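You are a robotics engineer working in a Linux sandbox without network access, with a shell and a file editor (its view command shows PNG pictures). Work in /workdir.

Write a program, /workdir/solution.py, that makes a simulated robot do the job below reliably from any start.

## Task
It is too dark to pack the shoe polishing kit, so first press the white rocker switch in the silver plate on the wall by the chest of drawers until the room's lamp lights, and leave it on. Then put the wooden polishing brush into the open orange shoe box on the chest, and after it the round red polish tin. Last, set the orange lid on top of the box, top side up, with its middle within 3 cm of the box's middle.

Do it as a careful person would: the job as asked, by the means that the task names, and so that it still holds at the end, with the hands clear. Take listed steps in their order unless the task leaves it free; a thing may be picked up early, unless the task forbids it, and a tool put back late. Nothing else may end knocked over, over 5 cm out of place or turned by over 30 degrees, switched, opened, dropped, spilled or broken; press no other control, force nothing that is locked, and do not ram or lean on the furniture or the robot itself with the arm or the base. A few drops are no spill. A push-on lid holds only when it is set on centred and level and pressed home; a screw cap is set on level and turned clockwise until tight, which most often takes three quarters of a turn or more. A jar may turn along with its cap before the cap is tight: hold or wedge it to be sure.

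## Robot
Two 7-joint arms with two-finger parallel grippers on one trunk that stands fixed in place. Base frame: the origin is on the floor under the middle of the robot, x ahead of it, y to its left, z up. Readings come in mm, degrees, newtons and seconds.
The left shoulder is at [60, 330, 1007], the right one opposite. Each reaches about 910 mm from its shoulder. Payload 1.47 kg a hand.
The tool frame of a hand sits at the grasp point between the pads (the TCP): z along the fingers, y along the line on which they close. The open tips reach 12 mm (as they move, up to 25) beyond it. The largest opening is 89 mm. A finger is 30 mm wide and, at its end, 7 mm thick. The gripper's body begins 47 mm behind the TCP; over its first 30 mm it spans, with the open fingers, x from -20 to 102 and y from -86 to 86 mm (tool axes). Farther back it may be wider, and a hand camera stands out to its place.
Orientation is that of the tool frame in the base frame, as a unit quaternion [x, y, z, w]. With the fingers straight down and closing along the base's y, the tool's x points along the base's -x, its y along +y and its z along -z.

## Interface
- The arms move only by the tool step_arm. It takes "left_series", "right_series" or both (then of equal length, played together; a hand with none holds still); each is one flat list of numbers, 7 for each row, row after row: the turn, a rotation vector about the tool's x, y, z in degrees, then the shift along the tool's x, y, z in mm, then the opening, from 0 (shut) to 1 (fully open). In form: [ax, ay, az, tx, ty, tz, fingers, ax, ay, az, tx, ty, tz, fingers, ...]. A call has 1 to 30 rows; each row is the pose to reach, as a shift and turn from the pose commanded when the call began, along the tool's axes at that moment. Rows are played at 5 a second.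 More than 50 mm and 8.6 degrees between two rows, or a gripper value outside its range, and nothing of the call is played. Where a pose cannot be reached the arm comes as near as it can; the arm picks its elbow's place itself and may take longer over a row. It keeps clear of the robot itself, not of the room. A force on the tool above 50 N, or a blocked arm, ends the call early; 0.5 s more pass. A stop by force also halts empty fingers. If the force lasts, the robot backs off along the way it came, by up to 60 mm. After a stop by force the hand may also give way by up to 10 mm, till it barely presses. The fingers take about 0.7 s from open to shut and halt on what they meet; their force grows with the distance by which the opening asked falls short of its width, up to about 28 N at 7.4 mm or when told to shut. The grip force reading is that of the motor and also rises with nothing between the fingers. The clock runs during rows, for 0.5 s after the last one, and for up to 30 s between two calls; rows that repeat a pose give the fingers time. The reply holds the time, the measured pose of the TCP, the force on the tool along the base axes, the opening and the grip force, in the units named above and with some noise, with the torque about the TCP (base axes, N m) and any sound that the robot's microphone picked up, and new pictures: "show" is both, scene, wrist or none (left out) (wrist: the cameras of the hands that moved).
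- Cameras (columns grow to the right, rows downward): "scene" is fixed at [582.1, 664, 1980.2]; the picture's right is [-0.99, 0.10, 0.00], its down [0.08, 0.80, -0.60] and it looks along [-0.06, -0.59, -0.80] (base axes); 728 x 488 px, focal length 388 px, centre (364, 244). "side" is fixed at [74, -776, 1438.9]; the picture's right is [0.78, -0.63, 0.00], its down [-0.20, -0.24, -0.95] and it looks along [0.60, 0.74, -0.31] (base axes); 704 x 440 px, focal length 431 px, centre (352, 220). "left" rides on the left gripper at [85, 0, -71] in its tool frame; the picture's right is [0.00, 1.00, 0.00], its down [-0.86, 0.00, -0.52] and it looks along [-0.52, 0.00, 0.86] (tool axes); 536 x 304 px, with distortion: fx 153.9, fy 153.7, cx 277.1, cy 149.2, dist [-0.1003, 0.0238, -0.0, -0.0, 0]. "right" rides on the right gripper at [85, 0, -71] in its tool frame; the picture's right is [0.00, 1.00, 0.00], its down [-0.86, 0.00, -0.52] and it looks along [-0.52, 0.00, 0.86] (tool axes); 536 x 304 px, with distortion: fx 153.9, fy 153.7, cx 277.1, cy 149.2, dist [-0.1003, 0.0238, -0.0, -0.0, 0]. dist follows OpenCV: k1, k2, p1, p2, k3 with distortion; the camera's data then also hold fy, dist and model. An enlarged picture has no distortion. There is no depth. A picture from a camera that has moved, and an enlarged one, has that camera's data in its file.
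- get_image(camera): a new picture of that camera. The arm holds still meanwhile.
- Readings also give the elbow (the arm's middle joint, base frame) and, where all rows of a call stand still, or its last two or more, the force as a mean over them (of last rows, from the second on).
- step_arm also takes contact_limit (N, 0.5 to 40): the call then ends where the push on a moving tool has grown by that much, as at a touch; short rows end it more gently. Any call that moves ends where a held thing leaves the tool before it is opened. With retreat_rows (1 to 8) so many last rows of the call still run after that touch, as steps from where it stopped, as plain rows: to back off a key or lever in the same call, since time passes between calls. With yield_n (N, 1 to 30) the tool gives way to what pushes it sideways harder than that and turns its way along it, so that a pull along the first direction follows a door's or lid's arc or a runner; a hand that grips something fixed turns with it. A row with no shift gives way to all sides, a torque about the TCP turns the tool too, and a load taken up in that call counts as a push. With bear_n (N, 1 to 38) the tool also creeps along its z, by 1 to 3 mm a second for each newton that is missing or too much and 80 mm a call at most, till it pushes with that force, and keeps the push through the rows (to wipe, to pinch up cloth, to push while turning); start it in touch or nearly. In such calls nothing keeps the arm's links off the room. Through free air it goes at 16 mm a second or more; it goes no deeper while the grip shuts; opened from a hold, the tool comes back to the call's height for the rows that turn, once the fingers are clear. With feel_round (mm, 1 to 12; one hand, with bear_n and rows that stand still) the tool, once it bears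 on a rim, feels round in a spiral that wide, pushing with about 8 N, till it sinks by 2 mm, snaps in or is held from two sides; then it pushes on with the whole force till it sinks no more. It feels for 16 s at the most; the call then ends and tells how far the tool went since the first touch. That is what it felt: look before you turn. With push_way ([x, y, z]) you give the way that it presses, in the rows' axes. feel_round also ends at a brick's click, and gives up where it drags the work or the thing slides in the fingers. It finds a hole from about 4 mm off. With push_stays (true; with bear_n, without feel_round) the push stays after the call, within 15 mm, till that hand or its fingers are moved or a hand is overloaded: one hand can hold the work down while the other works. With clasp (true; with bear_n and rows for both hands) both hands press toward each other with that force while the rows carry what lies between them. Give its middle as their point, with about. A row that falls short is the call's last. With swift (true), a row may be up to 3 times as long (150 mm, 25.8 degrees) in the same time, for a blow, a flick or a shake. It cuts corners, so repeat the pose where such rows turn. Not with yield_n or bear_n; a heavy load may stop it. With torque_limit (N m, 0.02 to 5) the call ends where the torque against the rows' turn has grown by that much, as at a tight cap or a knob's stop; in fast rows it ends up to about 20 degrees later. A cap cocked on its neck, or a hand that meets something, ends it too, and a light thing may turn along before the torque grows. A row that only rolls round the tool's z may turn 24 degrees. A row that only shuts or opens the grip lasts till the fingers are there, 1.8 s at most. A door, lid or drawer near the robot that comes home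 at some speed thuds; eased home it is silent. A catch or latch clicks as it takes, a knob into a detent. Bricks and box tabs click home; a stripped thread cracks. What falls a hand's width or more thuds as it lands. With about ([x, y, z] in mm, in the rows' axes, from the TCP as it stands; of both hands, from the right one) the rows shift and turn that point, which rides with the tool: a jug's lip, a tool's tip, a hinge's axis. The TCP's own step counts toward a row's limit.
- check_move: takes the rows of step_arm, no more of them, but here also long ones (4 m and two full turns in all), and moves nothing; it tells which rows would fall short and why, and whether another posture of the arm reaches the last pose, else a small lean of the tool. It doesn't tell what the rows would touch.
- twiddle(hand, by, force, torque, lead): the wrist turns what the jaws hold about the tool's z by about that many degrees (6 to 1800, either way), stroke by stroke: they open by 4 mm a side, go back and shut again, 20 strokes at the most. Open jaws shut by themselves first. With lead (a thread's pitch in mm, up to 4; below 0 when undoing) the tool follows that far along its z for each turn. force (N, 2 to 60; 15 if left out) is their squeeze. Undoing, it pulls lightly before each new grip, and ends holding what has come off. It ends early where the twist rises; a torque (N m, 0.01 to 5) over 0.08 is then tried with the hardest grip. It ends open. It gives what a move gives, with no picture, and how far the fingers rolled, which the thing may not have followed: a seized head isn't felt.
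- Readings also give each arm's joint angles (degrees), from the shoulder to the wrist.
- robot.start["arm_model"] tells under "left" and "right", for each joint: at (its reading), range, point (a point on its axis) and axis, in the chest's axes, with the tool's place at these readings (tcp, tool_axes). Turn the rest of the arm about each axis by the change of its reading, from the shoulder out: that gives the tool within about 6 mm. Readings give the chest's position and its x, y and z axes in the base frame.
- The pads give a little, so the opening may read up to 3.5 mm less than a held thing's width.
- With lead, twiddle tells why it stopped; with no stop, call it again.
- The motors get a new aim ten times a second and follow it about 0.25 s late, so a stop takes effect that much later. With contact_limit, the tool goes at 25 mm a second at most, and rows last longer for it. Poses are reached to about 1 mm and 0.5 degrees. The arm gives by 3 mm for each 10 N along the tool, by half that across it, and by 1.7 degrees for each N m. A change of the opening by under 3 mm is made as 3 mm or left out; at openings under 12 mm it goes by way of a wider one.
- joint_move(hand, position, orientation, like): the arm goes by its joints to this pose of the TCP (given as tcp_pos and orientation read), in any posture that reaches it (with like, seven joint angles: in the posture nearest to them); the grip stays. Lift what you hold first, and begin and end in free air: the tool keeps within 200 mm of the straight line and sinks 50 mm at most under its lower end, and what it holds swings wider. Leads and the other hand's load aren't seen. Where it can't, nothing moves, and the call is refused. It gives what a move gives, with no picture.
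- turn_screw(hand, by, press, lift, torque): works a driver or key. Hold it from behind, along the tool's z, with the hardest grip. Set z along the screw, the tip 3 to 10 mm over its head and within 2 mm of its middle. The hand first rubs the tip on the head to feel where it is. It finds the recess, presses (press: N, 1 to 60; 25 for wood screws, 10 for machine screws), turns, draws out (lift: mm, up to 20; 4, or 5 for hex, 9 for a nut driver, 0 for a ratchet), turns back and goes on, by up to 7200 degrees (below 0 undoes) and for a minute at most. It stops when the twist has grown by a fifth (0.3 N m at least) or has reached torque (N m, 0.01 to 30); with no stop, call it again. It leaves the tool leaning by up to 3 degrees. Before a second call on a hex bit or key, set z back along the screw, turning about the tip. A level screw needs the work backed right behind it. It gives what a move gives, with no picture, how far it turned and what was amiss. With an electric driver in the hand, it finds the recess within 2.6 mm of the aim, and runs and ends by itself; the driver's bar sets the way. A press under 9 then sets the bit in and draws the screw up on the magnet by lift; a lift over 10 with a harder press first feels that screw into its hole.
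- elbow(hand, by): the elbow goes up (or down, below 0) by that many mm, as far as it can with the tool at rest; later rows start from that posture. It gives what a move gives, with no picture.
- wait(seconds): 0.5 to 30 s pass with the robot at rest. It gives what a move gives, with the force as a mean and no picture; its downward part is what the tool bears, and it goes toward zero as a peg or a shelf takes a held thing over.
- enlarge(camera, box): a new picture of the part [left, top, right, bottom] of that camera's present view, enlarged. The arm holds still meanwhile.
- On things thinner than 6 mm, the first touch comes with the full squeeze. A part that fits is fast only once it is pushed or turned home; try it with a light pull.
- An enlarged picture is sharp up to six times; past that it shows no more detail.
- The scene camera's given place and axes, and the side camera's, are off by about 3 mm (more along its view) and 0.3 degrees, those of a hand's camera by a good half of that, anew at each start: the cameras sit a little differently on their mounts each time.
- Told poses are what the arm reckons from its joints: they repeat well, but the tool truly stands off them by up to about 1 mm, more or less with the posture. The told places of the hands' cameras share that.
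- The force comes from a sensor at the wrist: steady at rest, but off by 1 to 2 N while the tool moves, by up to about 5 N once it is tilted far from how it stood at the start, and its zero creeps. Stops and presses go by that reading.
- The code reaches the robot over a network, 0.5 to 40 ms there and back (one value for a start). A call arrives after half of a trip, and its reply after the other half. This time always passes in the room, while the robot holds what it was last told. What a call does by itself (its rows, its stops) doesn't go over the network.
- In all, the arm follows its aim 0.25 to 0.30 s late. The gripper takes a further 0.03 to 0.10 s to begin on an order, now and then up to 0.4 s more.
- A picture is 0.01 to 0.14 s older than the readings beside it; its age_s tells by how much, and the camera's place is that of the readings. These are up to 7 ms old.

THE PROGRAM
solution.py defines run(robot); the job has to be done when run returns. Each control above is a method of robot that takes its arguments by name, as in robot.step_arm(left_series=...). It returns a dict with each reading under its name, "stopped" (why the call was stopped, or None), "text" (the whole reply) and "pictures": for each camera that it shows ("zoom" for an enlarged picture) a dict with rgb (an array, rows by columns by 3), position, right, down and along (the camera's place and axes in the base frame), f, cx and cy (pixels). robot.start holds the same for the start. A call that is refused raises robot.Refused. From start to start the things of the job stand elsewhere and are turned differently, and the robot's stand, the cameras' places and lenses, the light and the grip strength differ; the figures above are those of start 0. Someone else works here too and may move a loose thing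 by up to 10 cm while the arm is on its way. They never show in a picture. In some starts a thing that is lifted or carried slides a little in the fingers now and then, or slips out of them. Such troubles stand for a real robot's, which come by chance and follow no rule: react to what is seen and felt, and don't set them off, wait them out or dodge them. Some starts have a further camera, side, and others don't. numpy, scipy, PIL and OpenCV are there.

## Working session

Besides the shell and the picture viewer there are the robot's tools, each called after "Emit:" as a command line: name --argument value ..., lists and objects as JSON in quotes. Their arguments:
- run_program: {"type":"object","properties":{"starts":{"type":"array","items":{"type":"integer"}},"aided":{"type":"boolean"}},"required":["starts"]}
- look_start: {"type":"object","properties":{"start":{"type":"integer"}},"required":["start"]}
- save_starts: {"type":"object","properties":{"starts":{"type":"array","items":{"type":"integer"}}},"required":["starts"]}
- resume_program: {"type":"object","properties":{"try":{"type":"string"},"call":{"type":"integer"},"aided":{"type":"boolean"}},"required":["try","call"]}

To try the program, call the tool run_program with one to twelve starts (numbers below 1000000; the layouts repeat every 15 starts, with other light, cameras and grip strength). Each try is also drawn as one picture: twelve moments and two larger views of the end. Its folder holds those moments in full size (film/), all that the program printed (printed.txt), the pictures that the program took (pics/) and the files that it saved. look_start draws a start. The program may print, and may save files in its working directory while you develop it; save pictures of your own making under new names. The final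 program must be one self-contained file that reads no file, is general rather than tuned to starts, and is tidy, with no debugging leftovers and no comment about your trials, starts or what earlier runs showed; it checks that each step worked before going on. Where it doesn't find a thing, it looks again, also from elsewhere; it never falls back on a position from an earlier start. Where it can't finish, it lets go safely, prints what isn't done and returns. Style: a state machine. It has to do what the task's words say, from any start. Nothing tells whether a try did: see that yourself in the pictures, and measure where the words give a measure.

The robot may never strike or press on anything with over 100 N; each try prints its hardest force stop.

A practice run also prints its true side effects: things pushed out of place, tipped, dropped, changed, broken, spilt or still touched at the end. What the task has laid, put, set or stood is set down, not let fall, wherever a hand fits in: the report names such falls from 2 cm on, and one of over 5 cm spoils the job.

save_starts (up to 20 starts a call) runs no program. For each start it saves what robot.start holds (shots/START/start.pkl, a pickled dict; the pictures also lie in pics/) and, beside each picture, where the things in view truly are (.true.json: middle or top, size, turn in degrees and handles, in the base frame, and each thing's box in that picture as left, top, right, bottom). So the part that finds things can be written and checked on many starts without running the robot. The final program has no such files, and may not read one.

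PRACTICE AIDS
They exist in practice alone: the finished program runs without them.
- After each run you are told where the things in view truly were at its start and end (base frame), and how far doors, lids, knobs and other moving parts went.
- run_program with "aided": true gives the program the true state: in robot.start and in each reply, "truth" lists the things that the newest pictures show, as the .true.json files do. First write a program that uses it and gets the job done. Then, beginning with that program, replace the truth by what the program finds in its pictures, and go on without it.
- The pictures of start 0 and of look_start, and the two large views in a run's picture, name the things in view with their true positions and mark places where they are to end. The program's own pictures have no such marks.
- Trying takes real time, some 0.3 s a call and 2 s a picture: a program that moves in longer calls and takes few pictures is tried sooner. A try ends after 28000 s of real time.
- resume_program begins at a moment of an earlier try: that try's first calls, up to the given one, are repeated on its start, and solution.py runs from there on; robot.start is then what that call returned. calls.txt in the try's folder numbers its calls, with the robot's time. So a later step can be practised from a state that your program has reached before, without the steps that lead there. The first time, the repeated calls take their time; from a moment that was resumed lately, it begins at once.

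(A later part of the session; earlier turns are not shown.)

View /workdir/m.png

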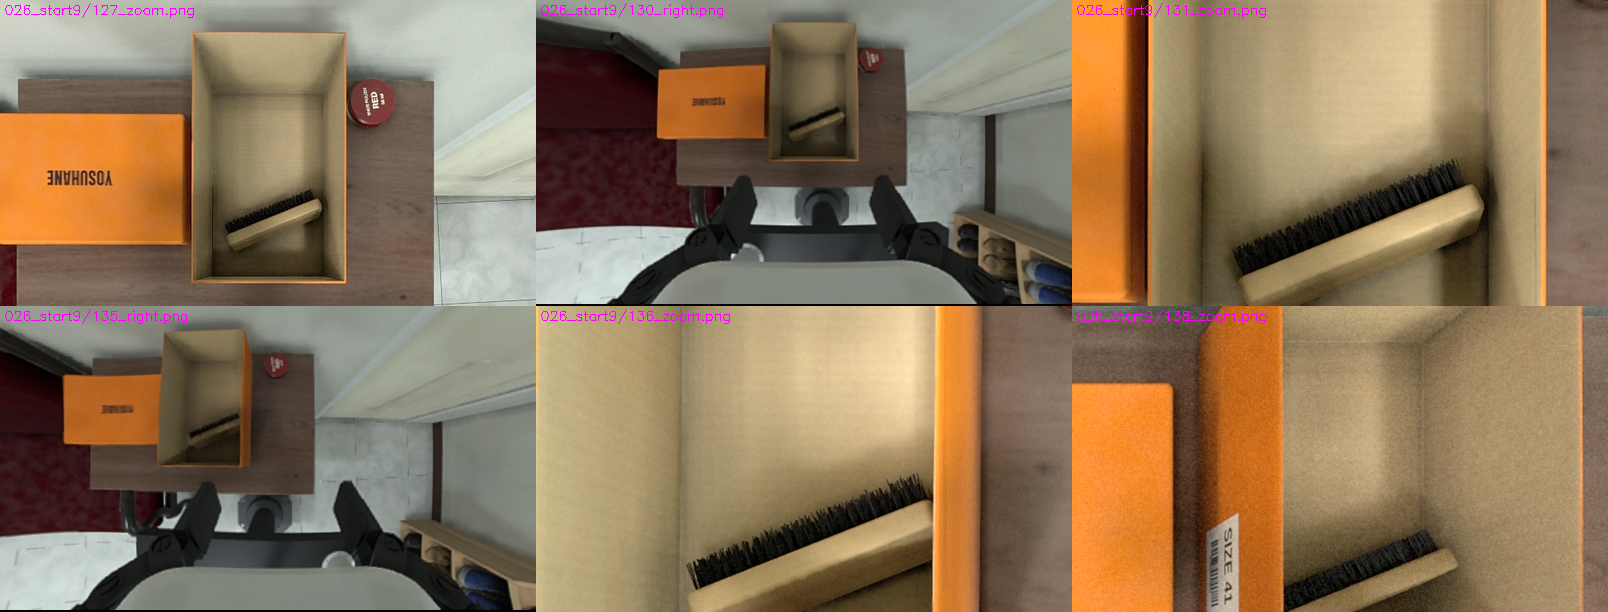

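```bash
cd /workdir && wc -l src/*.py && cat build.sh && cat src/a_head.py src/b_geo.py src/c_things.py
```

```text
   32 src/a_head.py
  167 src/b_geo.py
  157 src/c_things.py
  165 src/d_vision.py
  231 src/e_plan.py
  343 src/f_arms.py
  327 src/g_job.py
  106 src/z_dev.py
 1528 total
#!/bin/sh
# ./build.sh            final file
# ./build.sh dev [x.py] with logging, and an optional extra piece
cd /workdir/src; cat a_head.py b_geo.py c_things.py d_vision.py e_plan.py f_arms.py g_job.py > ../solution.py; cp ../solution.py ../dev/lib.py
if [ "$1" = dev ]; then cat z_dev.py >> ../solution.py; [ -n "$2" ] && cat ../dev/$2 >> ../solution.py; fi
python -m py_compile ../solution.py
"""Switch on the lamp, pack the brush and the tin into the shoe box and close the box with its lid.

Lengths are in mm and angles in degrees, in the robot's base frame. The robot faces the wall.
"""
from collections import Counter
from dataclasses import dataclass, field, replace
from functools import lru_cache
from itertools import product
from typing import Callable

import cv2
import numpy as np
from scipy.ndimage import gaussian_filter1d
from scipy.optimize import least_squares
from scipy.spatial.transform import Rotation

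AHEAD, LEFT, UP = np.eye(3)
HANDS = ("right", "left")
SIDE = {"left": 1.0, "right": -1.0}
OTHER = {"left": "right", "right": "left"}
AMPLE_ROOM = 14.0
LEAST_ROOM = 4.0


class Setback(Exception):
    """A step did not work; the job goes on from a fresh look."""


class NoWay(Setback):
    """A hand cannot get to its place by straight moves."""


# ---------------------------------------------------------------- geometry

def unit(vector):
    return np.asarray(vector, float) / np.linalg.norm(vector)


def wrap(angle, period=360):
    return (angle + period / 2) % period - period / 2


def turned(rotation_vector):
    return Rotation.from_rotvec(rotation_vector, degrees=True).as_matrix()


def azimuth(vector):
    return float(np.degrees(np.arctan2(vector[1], vector[0])))


def heading(angle):
    return np.array([np.cos(np.radians(angle)), np.sin(np.radians(angle)), 0.0])


def attitude(spin, swing_x=0.0, swing_y=0.0):
    """Tool axes: fingers down and camera ahead, then swung toward x and y, then spun about the vertical."""
    return turned(spin * UP) @ turned([swing_y, -swing_x, 0]) @ np.diag([1.0, -1.0, -1.0])


def attitude_angles(axes):
    """The inverse of `attitude`."""
    fingers = axes[:, 2]
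    level = max(np.hypot(*fingers[:2]), 1e-9)
    swing = fingers * [1, 1, 0] / level * np.degrees(np.arctan2(level, -fingers[2]))
    spin = azimuth(turned([-swing[1], swing[0], 0]) @ axes[:, 0])
    return np.array([spin, *(swing @ turned(spin * UP))[:2]])


@dataclass(frozen=True, eq=False)
class Pose:
    at: np.ndarray
    axes: np.ndarray = field(default_factory=lambda: np.eye(3))

    @classmethod
    def level(cls, x, y, z, yaw=0.0):
        return cls(np.array([x, y, z], float), turned(yaw * UP))

    @property
    def yaw(self):
        return azimuth(self.axes[:, 0])

    def place(self, points):
        return np.asarray(points) @ self.axes.T + self.at

    def local(self, points):
        return (points - self.at) @ self.axes

    def inverse(self):
        return Pose(-self.at @ self.axes, self.axes.T)

    def shifted(self, shift):
        return Pose(self.at + shift, self.axes)

    def at_height(self, z):
        return self.shifted((z - self.at[2]) * UP)

    def is_near(self, other, distance, angle):
        miss = self.inverse() @ other
        return np.linalg.norm(miss.at) < distance and np.trace(miss.axes) > 1 + 2 * np.cos(np.radians(angle))

    def __matmul__(self, other):
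        return Pose(self.place(other.at), self.axes @ other.axes)


@dataclass(frozen=True, eq=False)
class Block:
    """A cuboid whose edges along its own z are rounded by `radius`."""
    pose: Pose
    size: np.ndarray
    radius: float = 0.0

    @classmethod
    def between(cls, *spans):
        spans = np.array(spans, float)
        return cls(Pose(spans.mean(1)), np.abs(spans[:, 1] - spans[:, 0]))

    @property
    def at(self):
        return self.pose.at

    @property
    def top(self):
        return self.at[2] + self.size[2] / 2

    @property
    def bottom(self):
        return self.at[2] - self.size[2] / 2

    @property
    def corners(self):
        """The corners of the top face."""
        return self.pose.place(self.size / 2 * list(product((1, -1), (1, -1), [1])))

    def moved(self, motion):
        return replace(self, pose=motion @ self.pose)

    def shifted(self, shift):
        return replace(self, pose=self.pose.shifted(shift))

    def widened(self, margin):
        return replace(self, size=self.size + [2 * margin, 2 * margin, 0])

    def distance_from_above(self, points):
        beyond = np.abs(self.pose.local(points)[..., :2]) - self.size[:2] / 2 + self.radius
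        x, y = beyond[..., 0], beyond[..., 1]
        return np.hypot(np.maximum(x, 0), np.maximum(y, 0)) + np.minimum(np.maximum(x, y), 0) - self.radius

    def distance(self, points):
        aside = self.distance_from_above(points)
        over = np.abs((points - self.at) @ self.pose.axes[:, 2]) - self.size[2] / 2
        return np.hypot(np.maximum(aside, 0), np.maximum(over, 0)) + np.minimum(np.maximum(aside, over), 0)

    def hides(self, eye, points):
        start = self.pose.local(eye)
        run = self.pose.local(points) - start
        run[np.abs(run) < 1e-6] = 1e-6
        one, other = (-self.size / 2 - start) / run, (self.size / 2 - start) / run
        return np.maximum(np.minimum(one, other).max(-1), 0) < np.minimum(np.maximum(one, other).min(-1), 1)

    def outline(self, step):
        """Points round the top face, with their outward normals."""
        half = self.size[:2] / 2 - self.radius
        points, normals = [], []
        for quarter in range(4):
            out, along = heading(90 * quarter), heading(90 * quarter + 90)
            depth, extent = half[quarter % 2], half[1 - quarter % 2]
            for offset in np.linspace(-extent, extent, int(np.ceil(2 * extent / step)) + 1):
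                points.append(out * (depth + self.radius) + along * offset)
                normals.append(out)
            for angle in np.linspace(0, 90, int(1.6 * self.radius / step) + 2)[1:-1]:
                normals.append(heading(90 * quarter + angle))
                points.append(out * depth + along * extent + normals[-1] * self.radius)
        return self.pose.place(points + UP * self.size[2] / 2), np.array(normals) @ self.pose.axes.T

    def frame_points(self, step=34):
        """Points along all edges, to stand for the block in tests of clearance."""
        ring = self.outline(step)[0]
        corners = self.corners if self.radius == 0 else ring
        down = -self.pose.axes[:, 2] * self.size[2]
        shares = np.linspace(0, 1, int(np.ceil(self.size[2] / step)) + 1)[1:-1]
        points = np.vstack([ring, ring + down] + [corners + share * down for share in shares])
        return np.unique(points.round(3), axis=0)


def clearances(points, shifts, blocks):
    """For each level shift of the points, their least distance from upright blocks, up to AMPLE_ROOM."""
    least = np.full(len(shifts), AMPLE_ROOM)
    spread = np.linalg.norm(shifts, axis=1).max()
    for block in blocks:
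        near = points[(points[:, 2] < block.top + AMPLE_ROOM) & (block.distance(points) < spread + AMPLE_ROOM)]
        if len(near):
            least = np.minimum(least, block.distance(near + shifts[:, None]).min(1))
    return least


def clearance(points, blocks):
    return float(clearances(points, np.zeros((1, 3)), blocks)[0])


# ---------------------------------------------------------------- the things and the gripper

def ramp(values, zero, one):
    return np.clip((values - zero) / (one - zero), 0, 1)


def orange(warmth, yellowness, _lightness):
    return ramp(yellowness, 0.4, 0.65) * ramp(warmth, 0.25, 0.45)


def tan(warmth, yellowness, _lightness):
    return ramp(yellowness - 0.55 * warmth, 0.0, 0.09) * ramp(warmth, 0.05, 0.12) * ramp(warmth, 0.42, 0.3)


def red(warmth, yellowness, _lightness):
    return ramp(warmth - yellowness, 0.3, 0.55)


def brown(warmth, yellowness, _lightness):
    return ramp(warmth, 0.08, 0.18) * ramp(warmth, 0.55, 0.4) * ramp(yellowness - 0.55 * warmth, 0.06, -0.01)


def grey(warmth, yellowness, _lightness):
    return ramp(np.abs(warmth), 0.16, 0.08) * ramp(np.abs(yellowness), 0.2, 0.12)


def black(warmth, yellowness, lightness):
    return grey(warmth, yellowness, lightness) * ramp(lightness, -0.9, -1.3)


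def tan_or_black(*colour):
    return np.maximum(tan(*colour), black(*colour))


def lighter_than_around(_warmth, _yellowness, lightness):
    return ramp(lightness - cv2.blur(lightness, (21, 21)), -0.08, 0.08)


@dataclass(frozen=True)
class Kind:
    """What a thing looks like. Its colour reaches `skirt` down its sides; an open thing has a `rim`.

    A sighting counts from a quality of `least_quality` on. The outline of a `tumbled` thing is known only roughly.
    """
    name: str
    size: tuple
    radius: float
    colour: Callable
    skirt: float
    rim: float = 0.0
    least_quality: float = 0.27
    tumbled: bool = False

    def block(self, x, y, top, yaw):
        return Block(Pose.level(x, y, top - self.size[2] / 2, yaw), np.array(self.size, float), self.radius)


BRUSH = Kind("brush", (150, 46, 37), 6, tan, skirt=16)
TIN = Kind("tin", (74, 74, 22), 37, red, skirt=9)
LID = Kind("lid", (319, 199, 36), 0, orange, skirt=36)
BOX = Kind("box", (311, 191, 116), 0, tan, skirt=0, rim=3)
CHEST = Kind("chest", (413, 690, 860), 0, brown, skirt=0, least_quality=0.15)
BRUSH_ON_CARD = replace(BRUSH, colour=lighter_than_around, skirt=0, least_quality=0.42)
BRUSH_TUMBLED = replace(BRUSH, size=(149, 41, 41), colour=tan_or_black, skirt=41, tumbled=True)
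BRISTLES = replace(BRUSH, size=(143, 29, 37), colour=black, skirt=25, tumbled=True)
TIN_TUMBLED = replace(TIN, size=(70, 70, 22), radius=35, colour=grey, tumbled=True)
BOX_FROM_OUTSIDE = replace(BOX, colour=orange, skirt=BOX.size[2], rim=0)
CARD = 3.0
SEATED_RISE = 5.0
LID_SWEEP = 202.0
PLATE_SIZE = (84, 84)
ROCKER_SIZE = (44, 58)
LEAST_ROCKER_SCORE = 0.035

FULL_OPENING = 88.8
PINCH_OPENING = 66
CAMERA_MOUNT = Pose(np.array([85.0, 0.0, -71.0]), turned([0, -31.1, 0]) @ turned(90 * UP))


def fingertip(width):
    """How far the fingertips reach beyond the TCP at an opening."""
    return float(np.interp(width, [0, 30, 46, 58, 74, 89], [24.4, 24.8, 23.2, 21.3, 17.4, 12.0]))


def gripper_blocks(width):
    """The hand and the wrist in the tool frame."""
    tip = fingertip(width)
    knuckle_out, knuckle_back = (np.interp(width, [0, 58, 89], run) for run in ([51, 76, 86], [-37, -53, -67]))
    blocks = [Block.between((-22, 29), (-51, 51), (-100, -47)),
              Block.between((-38, 38), (-55, 55), (-175, -100)),
              Block.between((-57, -33), (-17, 17), (-118, -80)),
              Block.between((29, 73), (-15, 15), (-110, -80)),
              Block.between((73, 111), (-20, 20), (-97, -65)),
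              replace(Block.between((-48, 48), (-48, 48), (-295, -175)), radius=48)]
    for side in (1, -1):
        pad = side * width / 2
        blocks += [Block.between((-16, 16), (pad, pad + side * 7), (tip - 11, tip)),
                   Block.between((-16, 16), (pad, pad + side * 13), (tip - 40, tip - 11)),
                   Block.between((-16, 16), (pad, pad + side * 27), (tip - 58, tip - 36)),
                   Block.between((-8, 8), (pad, pad + side * 34), (tip - 68, tip - 53)),
                   Block.between((-8, 8), (pad, side * knuckle_out), (knuckle_back - 12, knuckle_back + 7))]
    return blocks


@lru_cache(maxsize=None)
def gripper_points(width):
    return np.vstack([block.frame_points() for block in gripper_blocks(width)])


def box_walls(box, thickness):
    """The box's four walls, as thick as wanted outward from their inner faces."""
    length, width = box.size[:2] / 2 - CARD
    height = box.size[2] / 2
    walls = []
    for side in (1, -1):
        walls += [Block.between((side * length, side * (length + thickness)),
                                (-width - thickness, width + thickness), (-height, height)),
                  Block.between((-length, length), (side * width, side * (width + thickness)), (-height, height))]
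    return [wall.moved(box.pose) for wall in walls]


@dataclass
class Room:
    """What has been seen of the room so far."""
    wall: float = 5000.0
    things: dict = field(default_factory=dict)

    @property
    def table(self):
        return self.things[CHEST].top if CHEST in self.things else float(CHEST.size[2])

    @property
    def chest_end(self):
        """The y of the chest's left end, beyond which a bench stands at the wall."""
        return self.things[CHEST].at[1] + CHEST.size[1] / 2

    def wall_gap(self, block):
        return self.wall - block.corners[:, 0].max()

    def in_box(self, block):
        box = self.things[BOX]
        return box.distance_from_above(block.at) < 0 and block.bottom < box.top - 10

    def obstacles(self, without=(), from_inside=False):
        """What a hand has to stay clear of. Work inside the box treats all beyond its walls as solid."""
        blocks = [Block.between((self.wall, self.wall + 500), (-2000, 2000), (0, 2500))]
        for kind, block in self.things.items():
            if kind is CHEST:
                backrest = Block.between((self.wall - 148, self.wall), (self.chest_end + 105, 2000), (0, 925))
                blocks += [block.shifted(-10 * UP), backrest]
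            elif kind is BOX and from_inside:
                blocks += box_walls(block, 80)
            elif kind not in without:
                blocks.append(block)
        return blocks
```

```bash
cd /workdir && cat src/d_vision.py
```

```text
# ---------------------------------------------------------------- vision

class Picture:
    """A calibrated picture, read at points of the room. `blinds` are the robot's parts in its view."""

    def __init__(self, data, blinds=(), neutral=None):
        self.eye = np.array(data["position"], float)
        self.axes = np.column_stack([data["right"], data["down"], data["along"]])
        self.focal = np.array([data["f"], data.get("fy", data["f"])])
        self.centre = np.array([data["cx"], data["cy"]]) - 0.5
        self.distortion = data.get("dist", (0.0, 0.0))
        self.rgb = cv2.GaussianBlur(np.asarray(data["rgb"], np.float32), (0, 0), 0.8) + 6
        self.extent = np.array(self.rgb.shape[1::-1])
        self.blinds = list(blinds)
        self.neutral = self._gripper_colour() if neutral is None else neutral

    def _gripper_colour(self):
        """The grey body of the gripper at the foot of a hand camera's picture: the standard for all colours."""
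        column = int(self.centre[0])
        return np.median(self.rgb[-20:, column - 60:column + 60], axis=(0, 1))

    def pixels(self, points):
        """Where points fall in the picture, and whether they fall within it."""
        local = (points - self.eye) @ self.axes
        plane = local[..., :2] / np.maximum(local[..., 2:], 1e-3)
        square = np.minimum((plane ** 2).sum(-1, keepdims=True), 9)
        pixels = self.centre + self.focal * plane * (
            1 + self.distortion[0] * square + self.distortion[1] * square ** 2)
        return pixels, ((pixels >= 1) & (pixels <= self.extent - 2)).all(-1)

    def read(self, points, blinds=()):
        """The colours at a grid of points, and which of the points are in view."""
        pixels, seen = self.pixels(points)
        for block in self.blinds + list(blinds):
            seen[seen] = ~block.hides(self.eye, points[seen])
        pixels = np.clip(pixels, 0, self.extent).astype(np.float32)
        return cv2.remap(self.rgb, pixels, None, cv2.INTER_LINEAR, borderMode=cv2.BORDER_REPLICATE), seen

    def likeness(self, kind, colours):
        """How well colours suit a kind of thing, from 0 to 1."""
        logs = np.log(colours / self.neutral)
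        chroma = -np.diff(logs)
        return kind.colour(chroma[..., 0], chroma[..., 1], logs[..., 0])


def level_grid(low, high, z, step):
    x, y = np.meshgrid(np.arange(low[0], high[0], step), np.arange(low[1], high[1], step), indexing="ij")
    return np.dstack([x, y, np.full_like(x, z)])


def correlate(image, kernel):
    return cv2.filter2D(image.astype(np.float32), -1, kernel.astype(np.float32), borderType=cv2.BORDER_CONSTANT)


def search(picture, kind, top, area, blinds):
    """The best match within `area` of a patch of the thing's colour and shape, and its score up to 1."""
    step = max(3.0, min(kind.size[:2]) / 35)
    band = 12 + 2 * step
    reach = step * np.ceil((np.hypot(*kind.size[:2]) / 2 + band) / step)
    half = np.abs(area.pose.axes[:2, :2]) @ area.size[:2] / 2 + reach
    grid = level_grid(area.at[:2] - half, area.at[:2] + half, top, step)
    colours, seen = picture.read(grid, blinds)
    evidence = (2 * picture.likeness(kind, colours) - 1) * seen
    allowed = area.distance_from_above(grid) < 0
    offsets = level_grid((-reach, -reach), (reach + step / 2, reach + step / 2), top, step)
    best_score, best = -1.0, None
    for yaw in [0] if 2 * kind.radius == kind.size[0] else range(-90, 90, 5):
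        distance = kind.block(0, 0, top, yaw).distance_from_above(offsets) + kind.rim
        inside, around = distance < 0, (distance > 0) & (distance < band)
        margin = inside & (distance > -band)
        kernel = (inside / inside.sum() + margin / margin.sum() - 2 * around / around.sum()) / 4
        score = np.where(allowed, correlate(evidence, kernel), -1)
        peak = np.unravel_index(score.argmax(), score.shape)
        if score[peak] > best_score:
            best_score, best = float(score[peak]), kind.block(*grid[peak], yaw)
    return best, best_score


def edge_points(picture, kind, block, span, blinds):
    """The thing's edges up to `span` from its outline, their depth under its top, and the number tried."""
    points, normals = block.outline(max(3.0, block.size[1] / 25))
    drop = kind.skirt * (((picture.eye - points) * normals).sum(-1) > 0)
    points = points - kind.rim / 2 * normals - drop[:, None] * UP
    distance = np.linalg.norm(block.at + UP * block.size[2] / 2 - picture.eye)
    step = max(0.3, 0.5 * distance / picture.focal[0])
    offsets = np.arange(-span - 5 * step, span + 5 * step, step)
    colours, seen = picture.read(points[:, None] + offsets[:, None] * normals[:, None], blinds)

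    likeness = gaussian_filter1d(picture.likeness(kind, colours), 1.5, axis=1)
    fall = np.pad(likeness[:, :-8] - likeness[:, 8:], ((0, 0), (4, 4)))
    if kind.rim:
        sharpness = -gaussian_filter1d(colours[..., 0] - colours[..., 1], 1.5, axis=1, order=2)
    else:
        sharpness = np.linalg.norm(gaussian_filter1d(colours, 1.0, axis=1, order=1), axis=-1)
    peak = (sharpness * ramp(fall, 0.1, 0.5) * (1 - 0.3 * np.abs(offsets) / span)).argmax(1)
    rows = np.arange(len(points))
    near = np.abs(np.arange(len(offsets)) - peak[:, None]) <= 3
    weight = np.maximum(sharpness - 0.6 * sharpness[rows, peak][:, None], 0) * near + 1e-9
    found = points + normals * ((weight * offsets).sum(1) / weight.sum(1))[:, None]
    tried = seen.all(1)
    good = tried & (fall[rows, peak] > 0.2)
    return found[good], drop[good], int(tried.sum())


def refine(pictures, kind, block, blinds, free_height=False, spans=(16, 8, 5)):
    """Fit a thing's outline to its edges. Gives the block and the share of the visible outline that agrees."""
    agreement = 0.0
    for span in spans:
        edges = [edge_points(picture, kind, block, span, blinds) for picture in pictures]
        points, drop = (np.concatenate([edge[part] for edge in edges]) for part in (0, 1))
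        if len(points) < 12:
            return block, 0.0
        eyes = np.concatenate([np.tile(picture.eye, (len(edge[0]), 1)) for picture, edge in zip(pictures, edges)])
        rays = (points - eyes) / (points - eyes)[:, 2:]
        start = np.array([*block.at[:2], block.top, block.pose.yaw])
        stiffness = np.array([0.02, 0.02, 0.02 if free_height else 100, 0.02])

        def misfit(change):
            values = start + change
            hits = eyes + rays * (values[2] - drop - eyes[:, 2])[:, None]
            return np.r_[kind.block(*values).distance_from_above(hits) + kind.rim / 2, stiffness * change]

        fit = least_squares(misfit, np.zeros(4), loss="cauchy", f_scale=span / 5)
        block = kind.block(*(start + fit.x))
        agreement = (np.abs(fit.fun[:-4]) < (7 if kind.tumbled else 3)).sum() / sum(edge[2] for edge in edges)
    return block, float(agreement)


def rocker_scores(picture, grid, step):
    """For each point of a grid on the wall, the contrast of a plate and a rocker on a plain ground there."""
    colours, seen = picture.read(grid)
    brightness = cv2.GaussianBlur(np.log(colours.mean(-1)), (0, 0), 1.0)
    hidden = cv2.dilate((~seen).astype(np.float32), np.ones((5, 5), np.uint8))
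    logs, busy = [], 0.02 * hidden
    for axis in (0, 1):
        along = 1 if axis == 0 else -1
        slope = np.abs(cv2.blur(np.gradient(brightness, axis=axis), (5, 1)[::along])) * (1 - hidden)
        busy = busy + slope
        for size in (PLATE_SIZE, ROCKER_SIZE):
            lines = np.log(cv2.blur(slope, (int(0.4 * size[1 - axis] / step) * 2 + 1, 1)[::along]) + 1e-4)
            logs += [np.roll(lines, side * round(size[axis] / 2 / step), axis) for side in (1, -1)]
    inner, outer = (int(half / step) * 2 + 1 for half in (54, 70))
    around = cv2.blur(busy, (outer, outer)) * outer ** 2 - cv2.blur(busy, (inner, inner)) * inner ** 2
    return np.exp(np.mean(logs, axis=0)) - around / (outer ** 2 - inner ** 2)


def find_rocker(pictures, windows):
    """The rocker's middle and its score. Each window is the wall's x with the least and the greatest (y, z)."""
    best_score, best = -np.inf, None
    for x, low, high in windows:
        step = float(np.clip(min((x - picture.eye[0]) / picture.focal[0] for picture in pictures), 0.7, 3.0))
        grid = np.roll(level_grid(low, high, x, step), 1, axis=-1)
        score = np.mean([rocker_scores(picture, grid, step) for picture in pictures], axis=0)
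        peak = np.unravel_index(score.argmax(), score.shape)
        if score[peak] > best_score:
            best_score, best = float(score[peak]), grid[peak]
    return best, best_score


def windows_along(eye, point, shifts):
    """Small windows for `find_rocker` along a line of sight."""
    middles = [point + (point - eye) * shift / (point - eye)[0] for shift in shifts]
    return [(middle[0], middle[1:] - 95, middle[1:] + 95) for middle in middles]
```

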